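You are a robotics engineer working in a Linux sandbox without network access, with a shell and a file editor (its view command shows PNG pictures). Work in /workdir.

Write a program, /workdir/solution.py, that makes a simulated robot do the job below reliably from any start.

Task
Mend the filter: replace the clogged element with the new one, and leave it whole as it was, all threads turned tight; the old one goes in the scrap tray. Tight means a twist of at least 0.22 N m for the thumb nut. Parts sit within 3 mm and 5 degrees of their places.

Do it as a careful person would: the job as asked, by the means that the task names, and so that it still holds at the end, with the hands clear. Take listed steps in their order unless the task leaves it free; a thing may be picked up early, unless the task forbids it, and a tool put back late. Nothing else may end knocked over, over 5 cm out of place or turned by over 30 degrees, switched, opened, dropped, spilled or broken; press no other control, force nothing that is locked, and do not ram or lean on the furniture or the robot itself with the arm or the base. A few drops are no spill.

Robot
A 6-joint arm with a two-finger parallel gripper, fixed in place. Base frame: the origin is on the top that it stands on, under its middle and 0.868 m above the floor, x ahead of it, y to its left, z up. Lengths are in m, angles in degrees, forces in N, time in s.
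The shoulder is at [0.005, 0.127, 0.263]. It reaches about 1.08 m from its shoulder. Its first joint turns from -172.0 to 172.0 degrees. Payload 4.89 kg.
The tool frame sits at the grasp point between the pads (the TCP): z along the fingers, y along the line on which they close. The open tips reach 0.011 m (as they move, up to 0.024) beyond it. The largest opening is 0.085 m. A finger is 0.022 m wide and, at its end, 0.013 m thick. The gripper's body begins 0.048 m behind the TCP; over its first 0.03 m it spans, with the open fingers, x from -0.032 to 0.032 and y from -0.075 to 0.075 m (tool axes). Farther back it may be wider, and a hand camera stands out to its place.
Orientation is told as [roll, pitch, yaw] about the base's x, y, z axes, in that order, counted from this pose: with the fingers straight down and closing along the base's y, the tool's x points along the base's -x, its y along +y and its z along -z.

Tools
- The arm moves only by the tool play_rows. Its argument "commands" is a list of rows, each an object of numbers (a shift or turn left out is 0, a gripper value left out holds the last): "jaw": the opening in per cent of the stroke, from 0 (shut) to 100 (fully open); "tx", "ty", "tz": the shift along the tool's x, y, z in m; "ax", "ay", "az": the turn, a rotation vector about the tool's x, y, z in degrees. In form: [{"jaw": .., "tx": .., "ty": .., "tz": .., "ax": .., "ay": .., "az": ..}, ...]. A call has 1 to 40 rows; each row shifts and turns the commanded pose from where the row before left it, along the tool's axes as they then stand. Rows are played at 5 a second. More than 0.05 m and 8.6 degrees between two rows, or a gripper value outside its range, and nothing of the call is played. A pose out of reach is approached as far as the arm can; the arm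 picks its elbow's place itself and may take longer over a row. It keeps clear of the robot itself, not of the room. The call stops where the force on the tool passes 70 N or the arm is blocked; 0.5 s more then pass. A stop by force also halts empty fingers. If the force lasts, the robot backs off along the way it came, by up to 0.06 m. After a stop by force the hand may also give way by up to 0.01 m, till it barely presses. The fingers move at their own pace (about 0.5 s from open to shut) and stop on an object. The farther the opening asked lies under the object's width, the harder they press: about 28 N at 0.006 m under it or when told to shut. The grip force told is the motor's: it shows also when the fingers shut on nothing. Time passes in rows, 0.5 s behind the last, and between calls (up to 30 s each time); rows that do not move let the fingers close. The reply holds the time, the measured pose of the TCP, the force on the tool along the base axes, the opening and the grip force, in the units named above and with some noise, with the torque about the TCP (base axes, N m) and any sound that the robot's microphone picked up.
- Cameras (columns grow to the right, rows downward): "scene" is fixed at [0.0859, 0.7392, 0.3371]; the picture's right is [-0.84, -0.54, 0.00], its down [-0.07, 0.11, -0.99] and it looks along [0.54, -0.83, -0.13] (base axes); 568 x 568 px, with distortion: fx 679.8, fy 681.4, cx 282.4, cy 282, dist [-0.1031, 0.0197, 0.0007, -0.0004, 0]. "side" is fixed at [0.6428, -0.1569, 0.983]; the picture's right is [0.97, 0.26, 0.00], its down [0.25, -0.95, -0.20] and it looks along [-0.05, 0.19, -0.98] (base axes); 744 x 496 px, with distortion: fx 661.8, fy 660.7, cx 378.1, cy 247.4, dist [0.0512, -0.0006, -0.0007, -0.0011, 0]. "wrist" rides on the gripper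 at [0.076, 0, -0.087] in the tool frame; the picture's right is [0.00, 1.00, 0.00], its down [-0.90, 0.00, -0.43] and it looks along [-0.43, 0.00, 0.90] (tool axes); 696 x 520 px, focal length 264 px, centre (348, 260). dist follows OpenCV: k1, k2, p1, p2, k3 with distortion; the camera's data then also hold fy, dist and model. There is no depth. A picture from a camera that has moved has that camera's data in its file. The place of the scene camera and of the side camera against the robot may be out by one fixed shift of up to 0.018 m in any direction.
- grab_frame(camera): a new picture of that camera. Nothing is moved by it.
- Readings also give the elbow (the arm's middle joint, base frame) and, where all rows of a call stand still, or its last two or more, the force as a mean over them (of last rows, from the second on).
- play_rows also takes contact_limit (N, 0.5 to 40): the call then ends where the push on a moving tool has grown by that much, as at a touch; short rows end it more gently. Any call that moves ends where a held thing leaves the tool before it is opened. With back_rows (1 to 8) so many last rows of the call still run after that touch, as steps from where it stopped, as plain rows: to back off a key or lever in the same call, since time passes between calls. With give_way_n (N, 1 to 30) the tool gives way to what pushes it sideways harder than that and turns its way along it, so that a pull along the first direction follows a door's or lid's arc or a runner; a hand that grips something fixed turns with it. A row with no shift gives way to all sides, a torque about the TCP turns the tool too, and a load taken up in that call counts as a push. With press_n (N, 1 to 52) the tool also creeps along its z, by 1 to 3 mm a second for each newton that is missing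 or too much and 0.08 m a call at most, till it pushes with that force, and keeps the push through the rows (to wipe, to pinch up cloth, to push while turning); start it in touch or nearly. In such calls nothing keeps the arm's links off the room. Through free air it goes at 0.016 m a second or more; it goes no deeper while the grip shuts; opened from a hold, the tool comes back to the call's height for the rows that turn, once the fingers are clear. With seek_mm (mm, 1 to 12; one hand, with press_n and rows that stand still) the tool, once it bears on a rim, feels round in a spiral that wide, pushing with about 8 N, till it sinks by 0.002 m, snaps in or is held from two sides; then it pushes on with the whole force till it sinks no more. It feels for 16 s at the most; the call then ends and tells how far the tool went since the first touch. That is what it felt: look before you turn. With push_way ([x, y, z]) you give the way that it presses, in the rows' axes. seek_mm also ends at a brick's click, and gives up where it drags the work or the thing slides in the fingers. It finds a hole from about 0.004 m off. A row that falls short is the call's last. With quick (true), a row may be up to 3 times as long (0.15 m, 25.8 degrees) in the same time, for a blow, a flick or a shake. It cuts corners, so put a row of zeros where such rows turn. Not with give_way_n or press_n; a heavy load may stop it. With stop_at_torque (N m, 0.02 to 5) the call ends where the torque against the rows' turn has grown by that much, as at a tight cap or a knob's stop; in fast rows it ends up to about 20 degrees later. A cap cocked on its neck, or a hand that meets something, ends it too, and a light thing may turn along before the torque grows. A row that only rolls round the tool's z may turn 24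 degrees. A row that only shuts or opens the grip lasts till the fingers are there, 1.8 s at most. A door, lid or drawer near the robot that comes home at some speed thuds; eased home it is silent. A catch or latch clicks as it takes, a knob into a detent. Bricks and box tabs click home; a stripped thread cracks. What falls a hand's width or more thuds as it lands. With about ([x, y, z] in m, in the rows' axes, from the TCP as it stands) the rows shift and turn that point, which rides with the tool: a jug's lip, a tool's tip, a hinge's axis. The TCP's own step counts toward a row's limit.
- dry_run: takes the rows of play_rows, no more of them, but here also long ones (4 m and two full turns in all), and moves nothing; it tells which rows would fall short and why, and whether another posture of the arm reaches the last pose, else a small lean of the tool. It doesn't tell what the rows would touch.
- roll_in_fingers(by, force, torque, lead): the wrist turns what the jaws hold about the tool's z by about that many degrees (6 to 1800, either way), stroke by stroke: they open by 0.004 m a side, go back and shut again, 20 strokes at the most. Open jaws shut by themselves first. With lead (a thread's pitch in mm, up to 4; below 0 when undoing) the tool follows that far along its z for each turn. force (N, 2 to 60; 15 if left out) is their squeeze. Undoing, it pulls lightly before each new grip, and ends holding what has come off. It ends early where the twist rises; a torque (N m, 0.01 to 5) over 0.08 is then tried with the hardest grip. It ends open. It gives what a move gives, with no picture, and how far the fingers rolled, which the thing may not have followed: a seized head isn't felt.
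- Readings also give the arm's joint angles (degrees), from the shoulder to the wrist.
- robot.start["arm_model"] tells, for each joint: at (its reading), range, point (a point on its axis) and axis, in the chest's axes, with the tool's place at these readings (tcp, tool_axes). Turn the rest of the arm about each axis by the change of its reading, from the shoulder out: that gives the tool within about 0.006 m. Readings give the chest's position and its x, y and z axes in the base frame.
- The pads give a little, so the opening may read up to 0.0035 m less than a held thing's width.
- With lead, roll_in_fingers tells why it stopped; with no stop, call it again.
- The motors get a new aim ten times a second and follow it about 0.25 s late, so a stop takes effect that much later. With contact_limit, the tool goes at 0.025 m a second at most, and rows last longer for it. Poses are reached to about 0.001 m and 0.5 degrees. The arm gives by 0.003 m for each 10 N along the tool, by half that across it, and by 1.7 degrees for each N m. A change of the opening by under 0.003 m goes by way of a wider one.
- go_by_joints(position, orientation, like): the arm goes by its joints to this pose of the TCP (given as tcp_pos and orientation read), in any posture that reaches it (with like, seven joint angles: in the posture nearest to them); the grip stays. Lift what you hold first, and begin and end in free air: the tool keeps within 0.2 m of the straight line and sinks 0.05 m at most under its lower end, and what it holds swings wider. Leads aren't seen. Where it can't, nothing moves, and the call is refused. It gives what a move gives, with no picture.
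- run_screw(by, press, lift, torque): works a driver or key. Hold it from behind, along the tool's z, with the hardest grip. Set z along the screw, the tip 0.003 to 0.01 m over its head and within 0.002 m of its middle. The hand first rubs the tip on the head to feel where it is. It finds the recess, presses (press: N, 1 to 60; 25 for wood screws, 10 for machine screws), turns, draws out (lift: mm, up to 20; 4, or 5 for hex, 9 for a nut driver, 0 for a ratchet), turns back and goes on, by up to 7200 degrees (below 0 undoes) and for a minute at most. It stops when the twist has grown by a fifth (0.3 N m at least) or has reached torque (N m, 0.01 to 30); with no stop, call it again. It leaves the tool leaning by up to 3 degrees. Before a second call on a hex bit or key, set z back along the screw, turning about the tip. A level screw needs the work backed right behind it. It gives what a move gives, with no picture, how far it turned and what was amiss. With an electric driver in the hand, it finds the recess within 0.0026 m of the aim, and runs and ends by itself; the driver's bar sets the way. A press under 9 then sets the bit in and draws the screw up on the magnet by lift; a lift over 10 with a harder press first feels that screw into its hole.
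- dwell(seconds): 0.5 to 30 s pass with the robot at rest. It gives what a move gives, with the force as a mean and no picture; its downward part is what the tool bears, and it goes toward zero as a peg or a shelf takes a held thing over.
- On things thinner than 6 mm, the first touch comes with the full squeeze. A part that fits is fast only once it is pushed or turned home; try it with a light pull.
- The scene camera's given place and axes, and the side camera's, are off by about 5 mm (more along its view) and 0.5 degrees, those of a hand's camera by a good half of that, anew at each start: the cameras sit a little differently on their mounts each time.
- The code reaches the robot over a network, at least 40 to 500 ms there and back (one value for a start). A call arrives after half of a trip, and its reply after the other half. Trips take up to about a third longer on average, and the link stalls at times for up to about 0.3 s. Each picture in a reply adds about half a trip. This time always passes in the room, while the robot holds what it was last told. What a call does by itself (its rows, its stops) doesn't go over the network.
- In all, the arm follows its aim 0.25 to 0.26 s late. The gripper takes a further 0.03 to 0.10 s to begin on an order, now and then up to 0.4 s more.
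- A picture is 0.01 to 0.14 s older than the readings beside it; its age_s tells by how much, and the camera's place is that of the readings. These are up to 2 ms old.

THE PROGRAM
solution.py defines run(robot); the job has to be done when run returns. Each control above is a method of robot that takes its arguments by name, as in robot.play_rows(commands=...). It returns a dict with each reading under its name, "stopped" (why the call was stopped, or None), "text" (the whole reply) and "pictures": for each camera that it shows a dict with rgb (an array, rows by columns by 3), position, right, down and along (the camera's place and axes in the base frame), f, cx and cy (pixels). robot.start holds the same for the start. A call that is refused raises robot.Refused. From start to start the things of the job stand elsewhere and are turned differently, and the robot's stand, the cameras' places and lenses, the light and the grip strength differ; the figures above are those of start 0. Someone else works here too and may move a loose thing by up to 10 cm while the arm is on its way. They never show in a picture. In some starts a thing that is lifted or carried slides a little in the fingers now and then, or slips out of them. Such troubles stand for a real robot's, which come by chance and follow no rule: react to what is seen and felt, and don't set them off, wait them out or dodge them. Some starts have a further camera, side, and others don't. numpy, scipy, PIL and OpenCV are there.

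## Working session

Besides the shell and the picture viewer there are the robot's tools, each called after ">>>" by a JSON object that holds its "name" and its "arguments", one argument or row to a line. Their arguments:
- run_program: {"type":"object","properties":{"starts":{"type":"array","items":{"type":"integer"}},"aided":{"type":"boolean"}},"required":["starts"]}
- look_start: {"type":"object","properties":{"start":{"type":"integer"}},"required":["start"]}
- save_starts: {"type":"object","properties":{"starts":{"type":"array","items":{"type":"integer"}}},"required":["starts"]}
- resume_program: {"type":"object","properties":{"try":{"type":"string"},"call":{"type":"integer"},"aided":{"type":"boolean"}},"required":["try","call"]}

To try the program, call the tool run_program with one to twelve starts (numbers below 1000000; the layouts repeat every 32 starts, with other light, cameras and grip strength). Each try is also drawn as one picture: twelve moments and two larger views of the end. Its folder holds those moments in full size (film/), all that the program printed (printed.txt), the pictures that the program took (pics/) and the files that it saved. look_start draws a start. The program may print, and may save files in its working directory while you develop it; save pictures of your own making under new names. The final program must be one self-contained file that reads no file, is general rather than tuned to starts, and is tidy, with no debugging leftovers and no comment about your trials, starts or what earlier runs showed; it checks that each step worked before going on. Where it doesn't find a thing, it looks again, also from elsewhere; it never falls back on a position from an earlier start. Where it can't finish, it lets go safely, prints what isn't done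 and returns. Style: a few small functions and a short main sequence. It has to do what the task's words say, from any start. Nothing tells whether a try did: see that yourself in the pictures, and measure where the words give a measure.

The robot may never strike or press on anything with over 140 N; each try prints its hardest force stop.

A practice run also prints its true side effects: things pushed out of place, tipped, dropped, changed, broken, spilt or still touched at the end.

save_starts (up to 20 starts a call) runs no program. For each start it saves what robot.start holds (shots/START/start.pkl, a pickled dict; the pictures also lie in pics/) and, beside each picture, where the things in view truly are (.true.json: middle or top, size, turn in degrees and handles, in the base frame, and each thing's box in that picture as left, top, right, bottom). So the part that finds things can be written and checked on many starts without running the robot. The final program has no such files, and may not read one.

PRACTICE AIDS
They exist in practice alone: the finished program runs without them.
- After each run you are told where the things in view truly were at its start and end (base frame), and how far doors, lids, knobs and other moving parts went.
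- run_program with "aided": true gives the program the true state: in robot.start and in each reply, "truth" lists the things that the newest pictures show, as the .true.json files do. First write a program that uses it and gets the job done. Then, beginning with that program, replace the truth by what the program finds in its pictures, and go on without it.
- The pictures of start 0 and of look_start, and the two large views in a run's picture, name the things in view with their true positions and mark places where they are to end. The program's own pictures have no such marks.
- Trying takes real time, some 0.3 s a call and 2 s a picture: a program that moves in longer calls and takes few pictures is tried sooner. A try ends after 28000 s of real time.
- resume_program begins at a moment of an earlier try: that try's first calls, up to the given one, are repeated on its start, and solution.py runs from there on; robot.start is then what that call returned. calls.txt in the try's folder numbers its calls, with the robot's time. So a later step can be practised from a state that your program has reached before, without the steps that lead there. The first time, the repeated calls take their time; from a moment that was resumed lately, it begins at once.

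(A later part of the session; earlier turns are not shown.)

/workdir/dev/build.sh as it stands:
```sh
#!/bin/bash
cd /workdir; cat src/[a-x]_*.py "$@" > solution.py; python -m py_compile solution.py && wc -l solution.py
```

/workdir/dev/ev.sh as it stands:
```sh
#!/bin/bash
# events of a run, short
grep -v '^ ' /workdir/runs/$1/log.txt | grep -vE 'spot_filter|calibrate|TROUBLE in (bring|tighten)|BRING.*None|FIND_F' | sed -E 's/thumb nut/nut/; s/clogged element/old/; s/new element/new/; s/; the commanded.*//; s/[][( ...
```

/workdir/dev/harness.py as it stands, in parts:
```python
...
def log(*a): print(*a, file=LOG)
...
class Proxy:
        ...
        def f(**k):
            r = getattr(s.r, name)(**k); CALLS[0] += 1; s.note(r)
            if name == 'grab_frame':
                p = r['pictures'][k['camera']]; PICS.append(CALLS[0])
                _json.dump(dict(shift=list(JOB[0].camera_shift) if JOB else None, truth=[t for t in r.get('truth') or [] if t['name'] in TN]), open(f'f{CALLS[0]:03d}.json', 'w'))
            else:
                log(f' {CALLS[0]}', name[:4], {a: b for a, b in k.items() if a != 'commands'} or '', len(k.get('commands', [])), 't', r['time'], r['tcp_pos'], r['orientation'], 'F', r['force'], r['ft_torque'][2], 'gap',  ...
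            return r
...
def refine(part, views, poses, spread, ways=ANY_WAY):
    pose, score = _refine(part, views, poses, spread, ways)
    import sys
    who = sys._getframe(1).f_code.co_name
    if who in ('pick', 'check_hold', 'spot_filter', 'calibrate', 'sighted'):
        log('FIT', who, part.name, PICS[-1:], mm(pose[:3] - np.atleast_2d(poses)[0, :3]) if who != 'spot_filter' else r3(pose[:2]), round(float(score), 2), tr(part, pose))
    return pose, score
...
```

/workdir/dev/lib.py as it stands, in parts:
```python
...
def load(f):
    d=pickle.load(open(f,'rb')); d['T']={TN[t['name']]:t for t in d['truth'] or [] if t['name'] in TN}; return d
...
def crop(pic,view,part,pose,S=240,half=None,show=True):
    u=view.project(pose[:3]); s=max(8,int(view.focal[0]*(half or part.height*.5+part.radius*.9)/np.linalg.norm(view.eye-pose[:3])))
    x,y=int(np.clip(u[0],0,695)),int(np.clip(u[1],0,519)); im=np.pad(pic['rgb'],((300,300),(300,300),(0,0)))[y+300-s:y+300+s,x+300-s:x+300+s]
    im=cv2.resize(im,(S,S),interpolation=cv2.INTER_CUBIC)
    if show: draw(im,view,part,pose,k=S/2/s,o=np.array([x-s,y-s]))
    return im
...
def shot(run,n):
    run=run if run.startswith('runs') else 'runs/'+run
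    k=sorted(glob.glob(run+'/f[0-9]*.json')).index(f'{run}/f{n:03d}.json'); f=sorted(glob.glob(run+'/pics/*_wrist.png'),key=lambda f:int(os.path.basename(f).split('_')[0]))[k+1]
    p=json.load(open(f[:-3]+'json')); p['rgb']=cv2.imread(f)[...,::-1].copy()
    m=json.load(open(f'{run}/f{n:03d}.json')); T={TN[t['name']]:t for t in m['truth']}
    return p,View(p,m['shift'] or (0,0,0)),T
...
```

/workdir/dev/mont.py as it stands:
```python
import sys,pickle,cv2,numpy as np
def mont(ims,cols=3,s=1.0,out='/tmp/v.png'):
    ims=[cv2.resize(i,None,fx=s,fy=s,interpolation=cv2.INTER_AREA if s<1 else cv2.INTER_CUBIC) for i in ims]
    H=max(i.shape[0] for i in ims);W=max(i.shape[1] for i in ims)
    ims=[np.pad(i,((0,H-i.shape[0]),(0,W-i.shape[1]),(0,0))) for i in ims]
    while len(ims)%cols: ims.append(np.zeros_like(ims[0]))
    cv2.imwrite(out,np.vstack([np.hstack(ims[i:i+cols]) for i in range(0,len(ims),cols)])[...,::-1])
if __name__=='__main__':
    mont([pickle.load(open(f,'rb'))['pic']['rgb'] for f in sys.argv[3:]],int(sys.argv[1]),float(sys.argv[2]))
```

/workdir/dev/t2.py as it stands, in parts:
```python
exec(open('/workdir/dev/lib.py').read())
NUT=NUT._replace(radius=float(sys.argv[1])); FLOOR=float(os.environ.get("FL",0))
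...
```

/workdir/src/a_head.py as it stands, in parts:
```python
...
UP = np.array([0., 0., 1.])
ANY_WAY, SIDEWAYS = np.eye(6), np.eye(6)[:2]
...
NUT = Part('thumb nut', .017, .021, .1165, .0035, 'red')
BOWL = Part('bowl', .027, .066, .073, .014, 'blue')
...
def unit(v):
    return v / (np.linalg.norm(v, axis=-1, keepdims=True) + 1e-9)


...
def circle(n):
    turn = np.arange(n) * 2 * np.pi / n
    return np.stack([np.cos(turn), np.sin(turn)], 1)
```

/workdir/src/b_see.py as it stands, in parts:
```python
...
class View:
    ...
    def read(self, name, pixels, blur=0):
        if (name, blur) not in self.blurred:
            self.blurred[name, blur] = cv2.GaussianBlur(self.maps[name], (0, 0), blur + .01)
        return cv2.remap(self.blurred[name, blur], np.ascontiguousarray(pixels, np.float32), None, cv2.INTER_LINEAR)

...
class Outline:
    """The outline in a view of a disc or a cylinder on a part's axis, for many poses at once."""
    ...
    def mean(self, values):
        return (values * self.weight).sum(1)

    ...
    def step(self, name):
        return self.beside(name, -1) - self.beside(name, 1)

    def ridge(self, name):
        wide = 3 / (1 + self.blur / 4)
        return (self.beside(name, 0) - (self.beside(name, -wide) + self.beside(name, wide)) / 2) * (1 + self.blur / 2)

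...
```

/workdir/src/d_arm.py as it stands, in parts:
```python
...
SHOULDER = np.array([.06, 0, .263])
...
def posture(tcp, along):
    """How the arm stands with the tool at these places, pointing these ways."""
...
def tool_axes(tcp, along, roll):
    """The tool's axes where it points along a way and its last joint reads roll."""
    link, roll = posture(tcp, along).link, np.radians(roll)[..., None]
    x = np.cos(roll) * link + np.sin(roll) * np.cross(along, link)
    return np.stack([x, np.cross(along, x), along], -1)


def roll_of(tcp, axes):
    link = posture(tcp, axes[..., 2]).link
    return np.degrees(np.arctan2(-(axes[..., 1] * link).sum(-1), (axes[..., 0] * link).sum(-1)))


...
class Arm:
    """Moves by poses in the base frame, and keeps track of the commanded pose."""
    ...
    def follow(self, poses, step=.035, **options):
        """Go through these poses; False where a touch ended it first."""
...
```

```bash
cd /workdir; sed -i 's| s/0\\././g||; s|s/ 0\\.0 / 0 /g; s/ 0\\.0 / 0 /g;|s/ 0\\.0 / 0 /g; s/ 0\\.0 / 0 /g; s/([ -])0\\./\\1./g|' dev/ev.sh; tail -1 dev/ev.sh; grep -E '^ (11[4-9]|12[0-4]|13[5-9]|140|18[1-7]) ' runs/016_start64/log.txt | cut -c1-190
```

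```text
grep -v '^ ' /workdir/runs/$1/log.txt | grep -vE 'spot_filter|calibrate|TROUBLE in (bring|tighten)|BRING.*None|FIND_F' | sed -E 's/thumb nut/nut/; s/clogged element/old/; s/new element/new/; s/; the commanded.*//; s/[][(),'"'"']//g; s/-0\.0 /0 /g; s/ 0\.0 / 0 /g; s/ 0\.0 / 0 /g; s/([ -])0\./\1./g' | cut -c1-${2:-130}
 115 play  16 t 427.6 [0.8154, -0.1431, 0.2283] [2.9, -11.5, 34.9] F [0.2, -1.2, 0.1] 0.01 gap 0.0845 j [-24.4, 38.5, -59.3]   
 117 play  18 t 432.2 [0.8495, -0.0498, 0.2401] [6.5, 5.7, -80.4] F [0.2, -0.3, 0.1] 0.0 gap 0.0845 j [-15.8, 41.6, 65.2]   
 119 play  2 t 434.5 [0.85, -0.0489, 0.2397] [6.7, 5.7, -80.3] F [0.2, 1.2, 0.4] -0.03 gap 0.0624 j [-15.8, 41.5, 65.1]   
 120 play  15 t 438.2 [0.5237, -0.0401, 0.0804] [3.1, -5.6, 5.0] F [0.4, -0.2, -0.4] -0.05 gap 0.0624 j [-24.7, 19.8, -29.7]   
 122 play  1 t 439.7 [0.5224, -0.0415, 0.0806] [1.9, -4.0, 7.2] F [0.2, 0.4, -0.5] 0.02 gap 0.0624 j [-23.9, 19.8, -31.0]   
 123 play {'contact_limit': 5} 10 t 441.6 [0.5233, -0.0412, 0.0642] [2.0, -4.0, 7.2] F [0.0, 0.0, 0.1] 0.0 gap 0.0624 j [-23.9, 22.3, -31.0]   stopped in row 6: the force on the tool changed
 124 play  2 t 442.9 [0.5233, -0.0412, 0.0642] [2.0, -4.0, 7.2] F [0.1, 0.3, -0.6] -0.02 gap 0.0828 j [-23.9, 22.3, -31.0]   
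 136 play  2 t 467.0 [0.8415, -0.0461, 0.2211] [-0.2, 0.0, 49.2] F [-0.2, 0.8, 0.7] 0.0 gap 0.0629 j [-13.3, 43.7, -62.5]   
 137 play  15 t 470.7 [0.5167, -0.0437, 0.0922] [-0.3, -4.0, 11.4] F [-0.2, 0.4, 0.2] -0.01 gap 0.0629 j [-23.7, 17.3, -35.0]   
 139 play  1 t 472.2 [0.517, -0.0436, 0.0921] [-0.3, -3.7, 11.4] F [-0.2, 0.3, 0.1] 0.01 gap 0.0629 j [-23.6, 17.4, -35.0]   
 140 play {'contact_limit': 5} 11 t 475.0 [0.5148, -0.0445, 0.0508] [-0.3, -3.7, 11.4] F [0.5, 0.4, -0.3] -0.04 gap 0.0629 j [-23.6, 24.4, -35.1]   
 181 play  2 t 556.8 [0.4878, -0.0264, 0.1082] [7.6, -11.2, 2.1] F [-0.6, 0.3, 0.3] 0.0 gap 0.0632 j [-29.1, 11.0, -31.3]   
 182 play  5 t 558.5 [0.5275, -0.018, 0.0751] [1.0, -9.2, 32.3] F [-0.1, 1.1, 1.0] 0.0 gap 0.0632 j [-23.3, 20.8, -55.3]   
 184 play  1 t 559.9 [0.525, -0.0145, 0.0732] [0.5, -6.3, 35.8] F [0.5, 0.0, 0.7] 0.01 gap 0.0632 j [-21.5, 20.8, -57.2]   
 185 play {'contact_limit': 5} 9 t 562.3 [0.5281, -0.0116, 0.0422] [0.5, -6.3, 35.8] F [0.4, 0.2, 0.7] -0.03 gap 0.0632 j [-21.1, 26.4, -56.8]   
 186 play  2 t 563.6 [0.5283, -0.0117, 0.0426] [0.4, -6.5, 35.8] F [-0.7, 0.2, 2.4] 0.04 gap 0.0395 j [-21.1, 26.3, -56.8]   
 187 play  13 t 566.9 [0.7103, -0.0395, 0.1732] [2.9, -1.7, -19.3] F [0.0, -0.1, 0.1] -0.01 gap 0.0395 j [-16.4, 29.0, 2.9]   
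```

```bash
cd /workdir; grep -E '^ (9[6-9]|10[0-9]|11[0-2]|16[3-9]|17[0-9]) ' runs/016_start64/log.txt | cut -c1-140
```

```text
 96 play  2 t 387.1 [0.7017, -0.0158, 0.0888] [0.1, -0.2, -15.1] F [2.1, 1.0, 2.5] 0.03 gap 0.0419 j [-13.5, 35.7, 1.5]   
 97 play  17 t 390.6 [0.4919, -0.0372, 0.1179] [46.1, -16.3, -50.3] F [0.8, -0.1, -0.1] 0.0 gap 0.0419 j [-50.3, 27.2, 0.1]   
 98 play  2 t 392.0 [0.4916, -0.0374, 0.1177] [45.9, -16.8, -50.3] F [-0.1, -0.2, 0.2] -0.03 gap 0.0851 j [-50.2, 27.7, 0.1]   
 99 play  2 t 392.9 [0.4921, -0.0362, 0.1174] [46.0, -16.7, -50.4] F [-0.5, -0.4, -0.4] -0.03 gap 0.0851 j [-50.2, 27.2, 0.2]   
 100 play  2 t 394.4 [0.4921, -0.0362, 0.1174] [45.9, -16.7, -50.4] F [0.4, 0.4, 0.7] 0.0 gap 0.0002 j [-50.2, 27.2, 0.2]   
 101 dwel {'seconds': 3} 0 t 398.0 [0.4921, -0.0362, 0.1174] [45.9, -16.7, -50.4] F [0.2, 0.3, -0.6] -0.02 gap 0.0002 j [-50.2, 27.2, 0.2]  
 102 play  2 t 399.7 [0.4921, -0.0362, 0.1173] [45.9, -16.7, -50.4] F [0.6, 0.3, 0.2] 0.0 gap 0.0628 j [-50.2, 27.3, 0.2]   
 103 play  1 t 400.6 [0.4921, -0.0362, 0.1173] [45.9, -16.7, -50.4] F [-0.8, 0.0, -0.5] -0.04 gap 0.0628 j [-50.2, 27.3, 0.2]   
 104 dwel {'seconds': 2} 0 t 403.2 [0.4921, -0.0362, 0.1173] [45.9, -16.7, -50.4] F [-0.6, 0.5, 1.0] -0.01 gap 0.0628 j [-50.2, 27.3, 0.2]  
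 105 play  2 t 404.5 [0.4921, -0.0362, 0.1172] [45.9, -16.7, -50.4] F [0.0, 0.5, -0.7] 0.0 gap 0.0845 j [-50.2, 27.3, 0.2]   
 106 play  13 t 405.4 [0.4921, -0.0362, 0.1172] [45.9, -16.7, -50.4] F [0.8, 0.2, 0.0] -0.02 gap 0.0845 j [-50.2, 27.3, 0.2]   
 108 play  12 t 408.8 [0.5126, -0.02, 0.1695] [25.2, 24.7, -97.5] F [-0.8, 0.0, -0.4] 0.02 gap 0.0845 j [-38.6, 4.4, 67.9]   
 110 play  4 t 414.4 [0.5246, -0.0195, 0.1254] [18.6, 16.0, -88.6] F [0.0, 0.0, 0.4] 0.04 gap 0.0845 j [-31.9, 12.1, 60.9]   
 112 play  14 t 418.2 [0.4805, -0.0516, 0.1331] [12.9, -11.4, -3.7] F [0.2, -0.1, -0.1] 0.03 gap 0.0845 j [-35.9, 5.8, -33.1]   
 163 play  2 t 520.5 [0.5452, 0.0193, 0.0502] [-0.1, 0.0, -15.0] F [-0.6, 0.6, 3.2] 0.02 gap 0.0399 j [-13.7, 26.8, 1.3]   
 164 play  14 t 523.4 [0.4791, -0.0232, 0.0959] [31.8, -21.2, -41.8] F [0.2, -0.5, -0.5] -0.03 gap 0.0399 j [-41.5, 27.1, 0.4]   
 165 play  2 t 524.9 [0.4791, -0.0231, 0.0958] [31.7, -21.2, -41.8] F [0.0, -0.3, 1.0] 0.03 gap 0.0848 j [-41.4, 27.1, 0.4]   
 166 play  2 t 525.8 [0.4789, -0.023, 0.0965] [31.7, -21.2, -41.8] F [0.4, 0.1, -0.6] -0.01 gap 0.0848 j [-41.4, 26.8, 0.4]   
 167 play  2 t 527.4 [0.4789, -0.023, 0.0963] [31.7, -21.2, -41.8] F [-1.0, 0.5, -0.2] 0.02 gap 0.0001 j [-41.4, 26.8, 0.4]   
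 168 dwel {'seconds': 3} 0 t 531.1 [0.4789, -0.023, 0.0963] [31.7, -21.2, -41.8] F [-0.5, 0.1, 0.6] -0.01 gap 0.0001 j [-41.4, 26.8, 0.4]   
 169 play  2 t 532.6 [0.479, -0.022, 0.0969] [31.7, -21.2, -41.8] F [-0.1, -0.2, 0.3] 0.04 gap 0.0632 j [-41.4, 26.5, 0.4]   
 170 play  2 t 533.4 [0.4795, -0.0227, 0.0991] [31.7, -21.2, -41.8] F [0.0, 0.1, -0.8] 0.01 gap 0.0632 j [-41.4, 25.8, 0.4]   
 171 dwel {'seconds': 2} 0 t 536.1 [0.4795, -0.0227, 0.0991] [31.7, -21.2, -41.8] F [-0.6, 0.1, -0.7] -0.04 gap 0.0632 j [-41.4, 25.8, 0.4] 
 172 play  2 t 537.4 [0.4795, -0.0227, 0.099] [31.7, -21.2, -41.8] F [0.5, 0.0, -0.3] -0.02 gap 0.085 j [-41.4, 25.8, 0.4]   
 173 play  13 t 538.2 [0.4795, -0.0227, 0.099] [31.7, -21.2, -41.8] F [-0.3, -0.5, -0.9] -0.02 gap 0.085 j [-41.4, 25.8, 0.4]   
 175 play  12 t 541.6 [0.5011, 0.0014, 0.1414] [22.4, 15.2, -95.6] F [-0.3, 0.0, 0.3] -0.02 gap 0.085 j [-30.6, 7.5, 71.0]   
 177 play  3 t 547.0 [0.5221, 0.0073, 0.1283] [16.9, 8.7, -83.4] F [-0.1, 0.2, 0.9] 0.0 gap 0.085 j [-24.9, 10.9, 61.2]   
 179 play  14 t 550.9 [0.4878, -0.0264, 0.1082] [7.6, -11.2, 2.1] F [1.0, -0.7, 0.2] -0.01 gap 0.085 j [-29.0, 11.0, -31.3]   
```

```bash
cd /workdir; cat > dev/x2.py <<'EOF'

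def run(robot):
    a = Arm(robot); print(a.tcp, a.reply['joint angles'], a.reply['elbow'])
    along = a.axes[:, 2]
    rows = list(a.rows([(a.tcp - .03 * along + .03 * UP, a.axes)], .035))
    print(robot.dry_run(commands=rows)['text'][:600])
    r = robot.play_rows(commands=rows); print(r['text'][:900], r['stopped'], list(r))
    r = robot.play_rows(commands=[{}]); print(r['tcp_pos'])
    r = robot.play_rows(commands=[{'tz': .01}]); print(r['tcp_pos'], r['text'][:100])
    r = robot.play_rows(commands=[{'tz': .01}]); print(r['tcp_pos'], r['text'][:100])
EOF
dev/build.sh dev/x2.py
```

```text
791 solution.py
```

>>> {"name": "resume_program", "arguments": {
  "try": "016_start64",
  "call": 98
}}

```text
start 64: the program ran to its end; ended at 396 s after 6 calls; force stops 0; side effects: filter old was dropped, not set down; picture: runs/017_start64/film.png
truly, at the start (base frame, m): element middle [0.543, 0.018, 0.027], turned 57.0 degrees; filter bowl middle [0.7, -0.015, 0.073], turned -180.0 degrees; thumb nut middle [0.7, -0.015, 0.116], turned -180.0 degrees; clogged element middle [0.7, -0.015, 0.067], turned -180.0 degrees; scrap tray top [0.87, -0.01, 0.004], turned -180.0 degrees; gauge lift lever middle [0.492, -0.421, 0.148], turned to -0.0 degrees (shut 0.0, open 50.0); gauge plunger middle [0.54, -0.44, 0.069], slid to -0.0 (shut 0.0, open 0.026); sanding block middle [0.5, -0.23, 0.015], turned -176.0 degrees; sponge middle [0.34, -0.23, 0.016]; bench scale tare button middle [0.265, -0.374, 0.019], slid to -0.0 (shut 0.0, open 0.002); bench scale middle [0.32, -0.46, 0.009], turned -180.0 degrees; chip brush middle [0.655, -0.275, 0.008], turned -90.0 degrees; engraving bit middle [0.754, -0.46, 0.032], turned -180.0 degrees;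 emergency stop middle [0.717, -0.601, 0.1], slid to 0.0 (shut 0.0, open 0.008)
truly, at the end (base frame, m): element middle [0.541, 0.019, 0.027], turned 58.0 degrees; filter bowl middle [0.42, -0.144, 0.033], turned 172.0 degrees; thumb nut middle [0.588, 0.044, 0.017], turned 65.0 degrees; clogged element middle [0.518, -0.048, 0.027], turned 169.0 degrees; scrap tray top [0.87, -0.01, 0.004], turned -180.0 degrees; sanding block middle [0.5, -0.23, 0.015], turned -176.0 degrees; sponge middle [0.34, -0.23, 0.016]; chip brush middle [0.655, -0.275, 0.008], turned -90.0 degrees; top tool cabinet drawer middle [0.715, -0.041, -0.169], slid to 0.0 (shut 0.0, open 0.375); scrap tray middle [0.87, -0.01, 0.011], turned -180.0 degrees; outfeed tray middle [0.81, -0.25, 0.007], turned 180.0 degrees; gauge lift lever middle [0.492, -0.421, 0.148], turned to -0.0 degrees (shut 0.0, open 50.0); bench scale tare button middle [0.265, -0.374, 0.019], slid to -0.0 (shut 0.0, open 0.002); second tool cabinet drawer middle [0.715, -0.041, -0.268], slid to 0.0 (shut 0.0, open 0.375); engraved plate middle [0.885, -0.25, 0.008], turned -179.0 degrees
truly, parts that move: gauge lift lever turns from 0 (shut) to 50 (open) degrees: -0 at the start, -0 to -0 on the way, -0 at the end; gauge plunger slides from 0 (shut) to 26 (open) mm: -0 at the start, -0 to -0 on the way, -0 at the end; bench scale tare button slides from 0 (shut) to 2 (open) mm: -0 at the start, -0 to -0 on the way, -0 at the end; emergency stop slides from 0 (shut) to 8 (open) mm: 0 at the start, 0 to 0 on the way, 0 at the end; top tool cabinet drawer slides from 0 (shut) to 375 (open) mm: 0 at the start, 0 to 0 on the way, 0 at the end; second tool cabinet drawer slides from 0 (shut) to 375 (open) mm: 0 at the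 start, 0 to 0 on the way, 0 at the end
[ 0.4915 -0.0373  0.1169] [-50.0, 26.7, 0.0, 157.6, 201.0, 44.4, 0.3] [0.1878, -0.1417, 0.6432]
would fall short: row 1, 2 (row 1: the arm would meet the robot's body; short by 0.027 m and 0.0 degrees; no clear posture reaches the last pose from here; it does with the tool turned by [-9.0, 11.0, -4.0] degrees about the base axes)
time: 393.6
tcp_pos: [0.4912, -0.0366, 0.1184]
orientation: [45.6, -16.5, -50.3]
force: [0.4, 0.1, -0.5]
ft_torque: [-0.03, 0.02, -0.03]
finger_gap: 0.0853
grip_force: 0.1
joint angles: [-50.2, 26.3, 0.0, 157.7, 200.5, 44.3, 0.0]
elbow: [0.1856, -0.1392, 0.6468]
out of reach, approached as far as the arm can: row 1 (row 1: the arm would meet the robot's body; short by 0.026 m and 0.0 degrees)
joints allow a turn about the tool's z of: [170.0, -170.0]
chest position: [-0.0004, -0.0003, 0.2618]
chest axes: [[1.0, 0.0, 0.0], [0.0, 1.0, 0.0], [0.0, 0.0, 1.0]] None ['stopped', 'text', 'time', 'tcp_pos', 'orientation', 'force', 'ft_torque', 'finger_gap', 'grip_force', 'joint angles', 'elbow', 'out of reach, approached as far as the arm can', "joints allow a turn about the tool's z of", 'chest position', 'chest axes', 'pictures']
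[0.4912, -0.0365, 0.1183]
[0.4993, -0.0336, 0.1131] time: 395.4
tcp_pos: [0.4993, -0.0336, 0.1131]
orientation: [45.7, -16.4, -50.1]
force: [-0.4, -0.3,
[0.5064, -0.0322, 0.105] time: 396.2
tcp_pos: [0.5064, -0.0322, 0.105]
orientation: [45.7, -16.4, -50.1]
force: [0.7, 1.2, 0.
```

```bash
cd /workdir; cat > dev/x2.py <<'EOF'

def run(robot):
    import pickle
    a = Arm(robot); R = np.random.default_rng(1); out = []
    tcp = np.array([.6, -.02, .25]); a.follow([(tcp, tool_axes(tcp, -UP, np.array(0.)))])
    for i in range(700):
        tcp = np.array([R.uniform(.33, .8), R.uniform(-.15, .15), R.uniform(.02, .25)]); lean = np.radians(R.uniform(0, 60)); az = R.uniform(-np.pi, np.pi)
        along = np.array([np.sin(lean) * np.cos(az), np.sin(lean) * np.sin(az), -np.cos(lean)]); roll = R.uniform(-160, 160)
        ends = [np.r_[p, ax[:, 2], roll_of(p, ax)] for p, ax in (a.aim, (tcp, tool_axes(tcp, along, np.array(roll))))]
        way = np.linspace(*ends, 8)[1:]; P = list(zip(way[:, :3], tool_axes(way[:, :3], unit(way[:, 3:6]), way[:, 6])))
        rows = []; p0, a0 = a.aim
        for p1, a1 in P:
            rows.append(dict(zip(('tx', 'ty', 'tz', 'ax', 'ay', 'az'), np.r_[(p1 - p0) @ a0, Rotation.from_matrix(a0.T @ a1).as_rotvec(degrees=True)].tolist()))); p0, a0 = p1, a1
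        try: t = robot.dry_run(commands=rows)['text']
        except Exception as e: t = 'ERR' + str(e)
        out.append((tcp, along, roll, t))
    pickle.dump(out, open('dry.pkl', 'wb'))
EOF
dev/build.sh dev/x2.py
```

```text
798 solution.py
```

>>> {"name": "resume_program", "arguments": {
  "try": "016_start64",
  "call": 5
}}

```text
start 64: the program ran to its end; ended at 135 s after 702 calls; force stops 0; side effects: none; picture: runs/018_start64/film.png
truly, at the start (base frame, m): element middle [0.543, 0.018, 0.027], turned 57.0 degrees; filter bowl middle [0.7, -0.015, 0.073], turned -180.0 degrees; thumb nut middle [0.7, -0.015, 0.116], turned -180.0 degrees; clogged element middle [0.7, -0.015, 0.067], turned -180.0 degrees; scrap tray top [0.87, -0.01, 0.004], turned -180.0 degrees; gauge lift lever middle [0.492, -0.421, 0.148], turned to -0.0 degrees (shut 0.0, open 50.0); gauge plunger middle [0.54, -0.44, 0.069], slid to -0.0 (shut 0.0, open 0.026); sanding block middle [0.5, -0.23, 0.015], turned -176.0 degrees; sponge middle [0.34, -0.23, 0.016]; bench scale tare button middle [0.265, -0.374, 0.019], slid to -0.0 (shut 0.0, open 0.002); bench scale middle [0.32, -0.46, 0.009], turned -180.0 degrees; chip brush middle [0.655, -0.275, 0.008], turned -90.0 degrees; engraving bit middle [0.754, -0.46, 0.032], turned -180.0 degrees; emergency stop middle [0.717, -0.601, 0.1], slid to 0.0 (shut 0.0, open 0.008)
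truly, at the end (base frame, m): element middle [0.543, 0.018, 0.027], turned 57.0 degrees; filter bowl middle [0.7, -0.015, 0.073], turned -180.0 degrees; thumb nut middle [0.7, -0.015, 0.116], turned -180.0 degrees; clogged element middle [0.7, -0.015, 0.067], turned -180.0 degrees; scrap tray top [0.87, -0.01, 0.004], turned -180.0 degrees; sanding block middle [0.5, -0.23, 0.015], turned -176.0 degrees; chip brush middle [0.655, -0.275, 0.008], turned -90.0 degrees; scrap tray middle [0.87, -0.01, 0.011], turned -180.0 degrees; outfeed tray middle [0.81, -0.25, 0.007], turned 180.0 degrees; sponge middle [0.34, -0.23, 0.016]; gauge lift lever middle [0.492, -0.421, 0.148], turned to -0.0 degrees (shut 0.0, open 50.0); top tool cabinet drawer middle [0.715, -0.041, -0.169], slid to 0.0 (shut 0.0, open 0.375); engraved plate middle [0.885, -0.25, 0.008], turned -179.0 degrees
truly, parts that move: gauge lift lever turns from 0 (shut) to 50 (open) degrees: -0 at the start, -0 to -0 on the way, -0 at the end; gauge plunger slides from 0 (shut) to 26 (open) mm: -0 at the start, -0 to -0 on the way, -0 at the end; bench scale tare button slides from 0 (shut) to 2 (open) mm: -0 at the start, -0 to -0 on the way, -0 at the end; emergency stop slides from 0 (shut) to 8 (open) mm: 0 at the start, 0 to 0 on the way, 0 at the end; top tool cabinet drawer slides from 0 (shut) to 375 (open) mm: 0 at the start, 0 to 0 on the way, 0 at the end
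```

```bash
cd /workdir; python - <<'EOF'
exec(open('/workdir/dev/lib.py').read())
import re,collections
import matplotlib
EOF
python - <<'EOF'
exec(open('/workdir/dev/lib.py').read())
import re,collections
D=pickle.load(open(sorted(glob.glob('runs/018*/dry.pkl'))[0],'rb'))
print(collections.Counter(re.sub(r'[-\d.]+','',t)[:0]+(re.search(r'\(row \d+: ([^;]*)',t).group(1) if '(row' in t else t[:40]) for *_,t in D))
im=np.full((600,1200,3),255,np.uint8); rows=[]
for tcp,al,roll,t in D:
    P=posture(tcp,al); f=P.wrist[2]-SHOULDER; bad='short' in t and bool(re.search(r'row[ \d,]*7 \(',t) or re.search(r'to 7',t))
    r=f[:2]@[np.cos(np.radians(P.pan)),np.sin(np.radians(P.pan))]
    why=re.search(r'\(row \d+: ([^;]*)',t).group(1) if '(row' in t else ''
    col=(0,160,0) if not why else (255,0,0) if 'body' in why else (0,0,255)
    cv2.circle(im,(int(50+r*700),int(250-f[2]*1000)),3,col,-1)
    left=np.array([-np.sin(np.radians(P.pan)),np.cos(np.radians(P.pan)),0])
    if P.stretch>.27: cv2.circle(im,(int(900+roll*1.6),int(300-np.degrees(np.arcsin(al@left))*4)),3,col,-1)
for k in range(0,8): cv2.line(im,(50+70*k,0),(50+70*k,10),(0,0,0)); cv2.line(im,(0,250+100*(k-2)),(10,250+100*(k-2)),(0,0,0))
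mont([im],1)
EOF
```

```text
Counter({'every row is in reach': 657, "the arm would meet the robot's body": 42, 'joint 3 at its end (1 is at the shoulder)': 1})Traceback (most recent call last):
  File "<stdin>", line 3, in <module>
ModuleNotFoundError: No module named 'matplotlib'
```

```bash
cd /workdir; python - <<'EOF'
exec(open('/workdir/dev/lib.py').read())
D=pickle.load(open(sorted(glob.glob('runs/018*/dry.pkl'))[0],'rb')); X=[]
for tcp,al,roll,t in D:
    P=posture(tcp,al); f=P.wrist[2]-SHOULDER
    r=f[:2]@[np.cos(np.radians(P.pan)),np.sin(np.radians(P.pan))]
    X.append((P.stretch,r,f[2],'every' not in t,roll,np.degrees(np.arccos(-al[2]))))
X=np.array(X,float); B=X[X[:,3]>0]
print('bad max stretch',np.round(np.sort(B[:,0])[::-1][:12],3)); print(np.round(B[np.argsort(-B[:,0])][:8],2)); print('bad max r',np.round(np.sort(B[:,1])[::-1][:8],3))
print('good min stretch',np.round(np.sort(X[X[:,3]==0][:,0])[:8],3))
EOF
```

```text
bad max stretch [0.83  0.163 0.156 0.154 0.152 0.147 0.146 0.146 0.145 0.143 0.138 0.135]
[[ 8.3000e-01  8.2000e-01  1.4000e-01  1.0000e+00 -1.5276e+02  5.0700e+01]
 [ 1.6000e-01  1.2000e-01 -1.1000e-01  1.0000e+00  1.5190e+02  5.0470e+01]
 [ 1.6000e-01  1.2000e-01  9.0000e-02  1.0000e+00 -3.7000e-01  2.6170e+01]
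 [ 1.5000e-01  1.3000e-01 -9.0000e-02  1.0000e+00 -1.4467e+02  3.7230e+01]
 [ 1.5000e-01  1.5000e-01  2.0000e-02  1.0000e+00 -1.9150e+01  1.7050e+01]
 [ 1.5000e-01  1.5000e-01  1.0000e-02  1.0000e+00  1.0395e+02  9.5200e+00]
 [ 1.5000e-01  1.3000e-01  6.0000e-02  1.0000e+00 -1.9180e+01  1.0880e+01]
 [ 1.5000e-01  1.3000e-01  7.0000e-02  1.0000e+00  6.9700e+01  8.7700e+00]]
bad max r [0.818 0.15  0.146 0.138 0.135 0.133 0.13  0.129]
good min stretch [0.158 0.162 0.164 0.164 0.165 0.165 0.165 0.174]
```

```bash
cd /workdir; dev/ev.sh 016_start65 | grep -E 'SPOT (bowl|new|old)'; dev/ev.sh 016_start69 | grep -E 'SPOT (bowl|new|old)'; cat > /tmp/a.py <<'EOF'
exec(open('/workdir/dev/lib.py').read())
ims=[]
for r,n in [('016_start64',70),('016_start64',72),('016_start64',222),('016_start64',227),('016_start80',86),('016_start80',88),('016_start80',91),('016_start80',103),('015_start48',57),('015_start48',59),('015_start48',110),('015_start48',123)]:
    p,v,T=shot(r,n); t=T[BOWL]; ims.append(crop(p,v,BOWL,np.r_[t['centre'],UP],S=330,half=.05,show=False))
mont(ims,4)
EOF
python /tmp/a.py
```

```text
SPOT new 14 16 .455 -.414 .027 0 0 1.0 .77 err .4 .4 0 tilt 0/0 8s
SPOT bowl 48 50 .485 -.504 .073 0 0 1.0 .41 err .9 2.0 -.2 tilt 0/0 2s
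SPOT bowl 66 68 .455 -.556 .027 .481 -.876 0 .16 err 71.7 -179.2 -6.0 tilt 90/0 3s
SPOT bowl 70 72 .029 -.241 .04 -.485 -.398 -.778 .14 err -354.1 136.0 7.3 tilt 141/0 3s
SPOT bowl 74 76 .38 -.377 .033 0 0 -1.0 .43 err -2.9 .4 0 tilt 180/0 3s
SPOT bowl 78 80 .383 -.376 .033 0 0 1.0 .74 err .2 1.3 0 tilt 0/0 3s
SPOT old 82 84 .484 -.506 .066 0 0 1.0 .75 err .2 .2 -.9 tilt 0/0 2s
SPOT old 101 103 .313 -.36 .027 0 0 1.0 .75 err -.7 0 0 tilt 0/0 5s
SPOT old 105 107 .313 -.36 .027 0 0 1.0 .83 err -.9 -.4 0 tilt 0/0 4s
SPOT old 127 129 .605 -.623 .029 -.048 .015 .999 .51 err -.1 -1.1 -1.6 tilt 3/0 4s
SPOT new 132 134 .458 -.414 .027 0 0 1.0 1.06 err 0 .9 0 tilt 0/0 5s
SPOT new 151 153 .351 -.339 .027 0 0 1.0 1.15 err .5 -.1 0 tilt 0/0 4s
SPOT new 155 157 .35 -.338 .027 0 0 1.0 1.06 err -.4 .7 0 tilt 0/0 4s
SPOT new 173 175 .484 -.504 .069 0 0 1.0 .92 err -.6 .6 1.6 tilt 0/0 3s
SPOT bowl 177 179 .382 -.377 .033 0 0 1.0 .87 err -1.3 .4 0 tilt 0/0 3s
SPOT bowl 195 197 .484 -.506 .074 0 0 1.0 .47 err -.6 .3 .9 tilt 0/0 1s
SPOT old 236 238 .605 -.623 .029 .021 .033 .999 .41 err .1 -.9 -2.0 tilt 2/0 4s
SPOT new 14 16 .568 -.491 .027 0 0 1.0 .97 err .9 -.1 0 tilt 0/0 5s
SPOT bowl 47 49 .484 -.505 .073 0 0 1.0 .39 err -.3 .8 -.5 tilt 0/0 2s
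SPOT bowl 65 67 .418 -.41 .033 0 0 1.0 .66 err -.6 -.3 0 tilt 0/0 3s
SPOT bowl 69 71 .418 -.411 .033 0 0 1.0 .57 err -.6 -1.0 0 tilt 0/0 3s
SPOT old 73 75 .484 -.507 .066 0 0 1.0 .84 err .2 -1.3 -.6 tilt 0/0 3s
SPOT old 92 94 .314 -.415 .016 .746 -.661 .084 .67 err 2.1 -1.0 -3.7 tilt 85/90 4s
SPOT old 96 98 .312 -.416 .017 .73 -.684 .005 .68 err -.3 -2.0 -2.6 tilt 90/90 6s
SPOT old 118 120 .602 -.622 .026 -.733 -.672 .103 .55 err .2 -2.2 1.5 tilt 84/90 6s
SPOT new 123 125 .567 -.493 .027 0 0 1.0 .94 err .1 -1.9 0 tilt 0/0 5s
SPOT new 142 144 .352 -.434 .027 0 0 1.0 1.02 err -.2 -.7 0 tilt 0/0 5s
SPOT new 146 148 .351 -.433 .027 0 0 1.0 .94 err -.8 -.4 0 tilt 0/0 4s
SPOT new 164 166 .484 -.506 .068 0 0 1.0 .92 err -.2 -.4 1.3 tilt 0/0 3s
SPOT bowl 168 170 .418 -.409 .035 .007 -.005 1.0 .8 err -.5 .8 2.4 tilt 0/0 3s
SPOT bowl 186 188 .484 -.506 .072 0 0 1.0 .48 err 0 -.7 -.6 tilt 0/0 2s
SPOT old 258 260 .603 -.622 .023 -.736 -.67 .091 .58 err .5 -1.8 -1.0 tilt 85/90 4s
```

View /tmp/v.png

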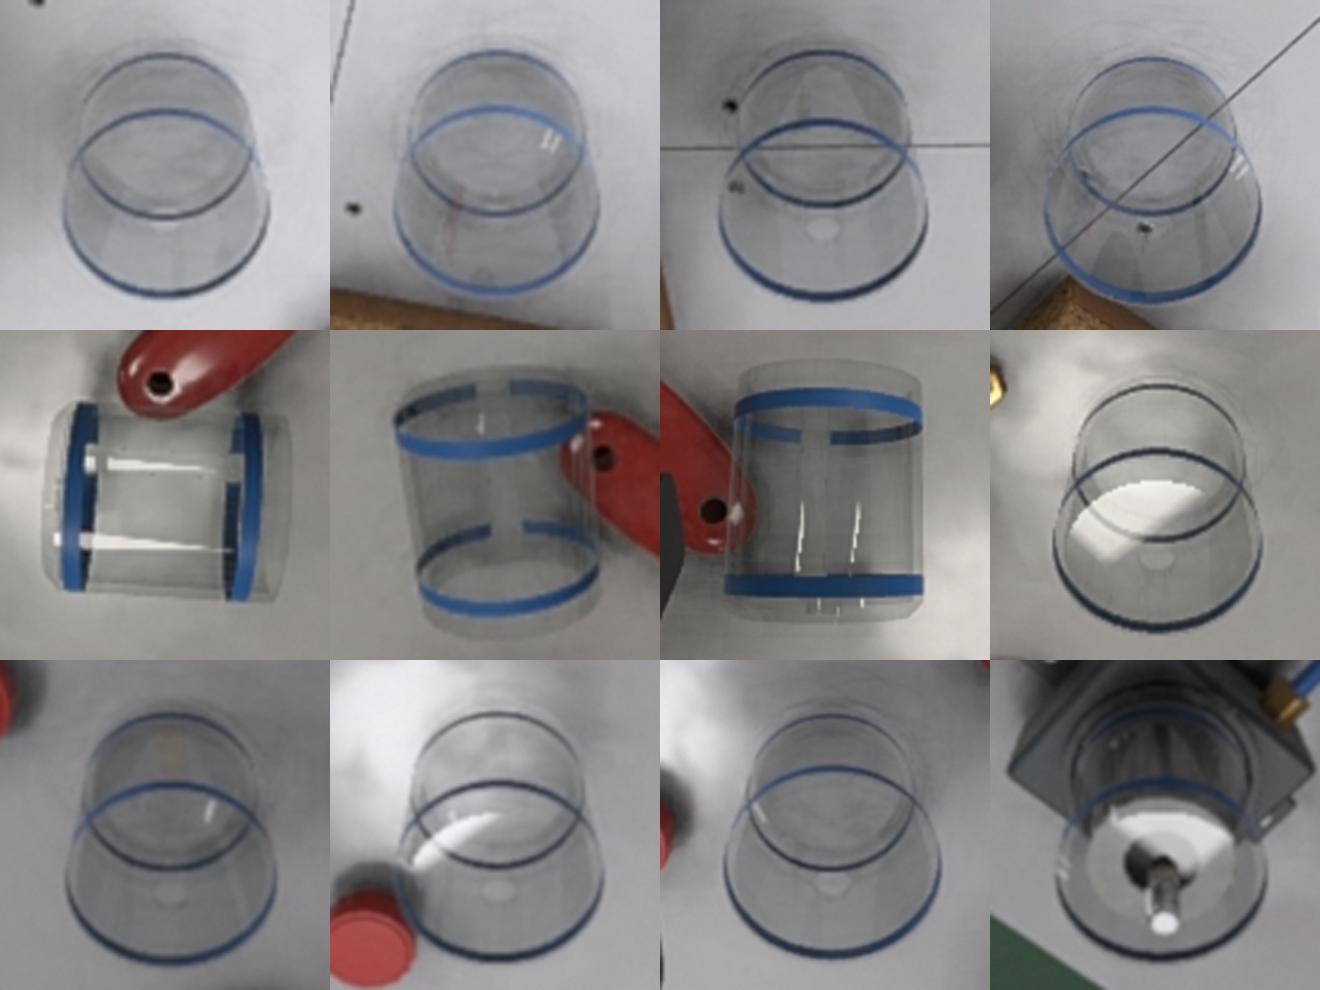

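```bash
cd /workdir; cat >> dev/lib.py <<'EOF'
import re
def spots(name,pat='runs/01[1-9]_*',kind='SPOT'):
    """(run, picture numbers, logged pose) of the logged sightings that were near the truth."""
    for r in sorted(glob.glob(pat)):
        if not os.path.exists(r+'/log.txt'): continue
        for l in open(r+'/log.txt'):
            m=re.match(kind+' '+name+r' (\[.*?\]) (\[.*?\]) ([\d.]+) err (\[.*?\]) tilt (\d+)/(\d+)',l)
            if m: yield r,eval(m[1]),np.array(eval(m[2])),float(m[3]),np.array(eval(m[4])),int(m[5]),int(m[6])
EOF
cat > /tmp/a.py <<'EOF'
exec(open('/workdir/dev/lib.py').read())
for r,ns,p,s,e,t1,t2 in spots('bowl'):
    if np.abs(e).max()>8 or p[2]>.05: continue
    V=[shot(r,n)[1] for n in ns]
    if t2==0: p[3:]=UP
    p,s=refine(BOWL,V,p,.003,ANY_WAY[:3] if t2==0 else ANY_WAY)
    q=np.r_[p[:3]+.0041*p[3:],-p[3:]]; P=np.array([p,q]); o=[]
    for rad,h in ((.0045,.033),(.005,.033),(.0045,.031)):
        o.append(np.mean([(lambda O:O.mean(np.tanh(O.step('light')/.05)))(Outline(v,P,0,rad,h)) for v in V],0))
    for rad,a,b in ((.027,-.033,.031),(.0275,-.033,.030)):
        o.append(np.mean([(lambda O:O.mean(np.tanh(-O.step('light')/.05)))(Outline(v,P,0,rad,a,b)) for v in V],0))
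    o.append(np.mean([(lambda O:O.mean(np.tanh(-O.ridge('light')/.05)))(Outline(v,P,0,.0265,-.033)) for v in V],0))
    print(r[5:],ns,t2,round(s,2),'z',round(p[2]*1000),' | '.join('%5.2f %5.2f'%tuple(x) for x in o))
EOF
python /tmp/a.py
```

```text
011_start0 [57, 59] 0 0.89 z 32  0.38 -0.47 |  0.22 -0.44 |  0.71 -0.43 |  0.63  0.17 |  0.66  0.32 | -0.07 -0.18
011_start0 [106, 108] 0 0.89 z 32  0.56 -0.37 |  0.37 -0.35 |  0.76 -0.30 |  0.60  0.36 |  0.69  0.53 | -0.04 -0.12
015_start41 [57, 59] 0 0.86 z 33  0.63 -0.48 |  0.26 -0.37 |  0.76 -0.39 |  0.70  0.35 |  0.85  0.54 |  0.06 -0.13
015_start41 [105, 107] 0 0.82 z 31  0.70 -0.46 |  0.43 -0.37 |  0.78 -0.34 |  0.69  0.16 |  0.74  0.39 |  0.14 -0.18
015_start47 [57, 59] 0 0.67 z 33  0.67 -0.69 |  0.43 -0.58 |  0.83 -0.54 |  0.79  0.28 |  0.86  0.53 |  0.20 -0.17
015_start47 [105, 107] 0 0.65 z 34  0.65 -0.60 |  0.38 -0.54 |  0.83 -0.43 |  0.81  0.39 |  0.88  0.57 |  0.23 -0.12
015_start48 [57, 59] 0 0.64 z 34  0.50 -0.68 |  0.25 -0.60 |  0.78 -0.63 |  0.71  0.52 |  0.74  0.56 |  0.00 -0.03
015_start48 [105, 107] 0 0.6 z 32  0.58 -0.63 |  0.40 -0.55 |  0.74 -0.50 |  0.72  0.40 |  0.77  0.44 |  0.11 -0.23
015_start53 [57, 59] 0 0.61 z 34 -0.34  0.02 | -0.52  0.01 |  0.10  0.02 |  0.66  0.27 |  0.76  0.37 |  0.12  0.08
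015_start53 [113, 115] 0 0.65 z 32 -0.32 -0.05 | -0.54 -0.04 |  0.04 -0.11 |  0.61  0.20 |  0.75  0.34 |  0.30 -0.01
016_start64 [66, 68] 0 0.57 z 32  0.02 -0.13 |  0.01 -0.05 |  0.09 -0.15 |  0.66  0.53 |  0.72  0.56 |  0.05 -0.12
016_start64 [70, 72] 0 0.62 z 30  0.24  0.21 |  0.11  0.25 | -0.02  0.11 |  0.76  0.41 |  0.83  0.45 |  0.42 -0.23
016_start64 [80, 82] 0 0.49 z 32  0.44 -0.09 |  0.35 -0.10 |  0.33 -0.15 |  0.35  0.36 |  0.45  0.37 | -0.05  0.03
016_start64 [84, 86] 0 0.74 z 32  0.30 -0.45 |  0.25 -0.38 |  0.49 -0.37 |  0.49  0.17 |  0.56  0.34 |  0.01 -0.02
016_start64 [222, 224] 0 0.71 z 33  0.39 -0.44 |  0.29 -0.31 |  0.51 -0.41 |  0.52  0.33 |  0.59  0.44 | -0.17 -0.06
016_start65 [74, 76] 0 0.43 z 31  0.11 -0.17 |  0.01 -0.28 |  0.31 -0.24 |  0.76  0.51 |  0.84  0.51 | -0.02 -0.12
016_start65 [78, 80] 0 0.76 z 31  0.50 -0.08 |  0.37 -0.05 |  0.05 -0.01 |  0.70  0.35 |  0.81  0.47 |  0.23 -0.15
016_start65 [177, 179] 0 0.88 z 32  0.43 -0.16 |  0.24 -0.12 |  0.55 -0.23 |  0.68  0.37 |  0.71  0.54 | -0.18 -0.16
016_start69 [65, 67] 0 0.66 z 32  0.42 -0.32 |  0.32 -0.23 |  0.40 -0.20 |  0.75  0.47 |  0.80  0.50 |  0.19 -0.17
016_start69 [69, 71] 0 0.58 z 32  0.36  0.23 |  0.23  0.32 |  0.15  0.15 |  0.57  0.22 |  0.61  0.33 |  0.18 -0.14
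016_start69 [168, 170] 0 0.8 z 35  0.58 -0.42 |  0.41 -0.41 |  0.75 -0.41 |  0.41  0.41 |  0.50  0.45 | -0.13 -0.04
016_start80 [82, 84] 90 0.95 z 30 -0.20  0.07 | -0.25  0.10 | -0.05  0.13 |  0.87  0.62 |  0.77  0.57 | -0.18 -0.48
016_start80 [86, 88] 90 0.83 z 28 -0.09  0.09 | -0.16  0.13 | -0.07  0.14 |  0.75  0.66 |  0.76  0.63 | -0.10 -0.20
016_start80 [103, 105] 0 0.69 z 34  0.52 -0.43 |  0.21 -0.48 |  0.81 -0.28 |  0.63  0.27 |  0.80  0.50 |  0.16  0.00
```

```bash
cd /workdir; cat > /tmp/a.py <<'EOF'
exec(open('/workdir/dev/lib.py').read())
ims=[]
for r,n in [('016_start69',k) for k in (43,45,190,192,195,204,206,209,221,223,226,231)]+[('016_start80',k) for k in (43,45,48,53,60,62)]:
    p,v,T=shot(r,n); t=T[NUT]; ims.append(crop(p,v,NUT,np.r_[t['centre'],UP],S=220,show=False))
    if n in (43,204): print(t)
mont(ims,6)
EOF
python /tmp/a.py
```

```text
{'name': 'thumb nut', 'centre': [0.399, -0.501, 0.014], 'size': [0.035, 0.033, 0.021], 'yaw': 82.0, 'tilt': 42, 'foot_top_z': [-0.01, 0.037]}
{'name': 'thumb nut', 'centre': [0.392, -0.496, 0.017], 'size': [0.035, 0.033, 0.021], 'yaw': 46.0, 'tilt': 90, 'foot_top_z': [-0.007, 0.04]}
{'name': 'thumb nut', 'centre': [0.906, -0.005, 0.017], 'size': [0.035, 0.033, 0.021], 'yaw': 147.0, 'tilt': 90, 'foot_top_z': [-0.007, 0.04]}
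```

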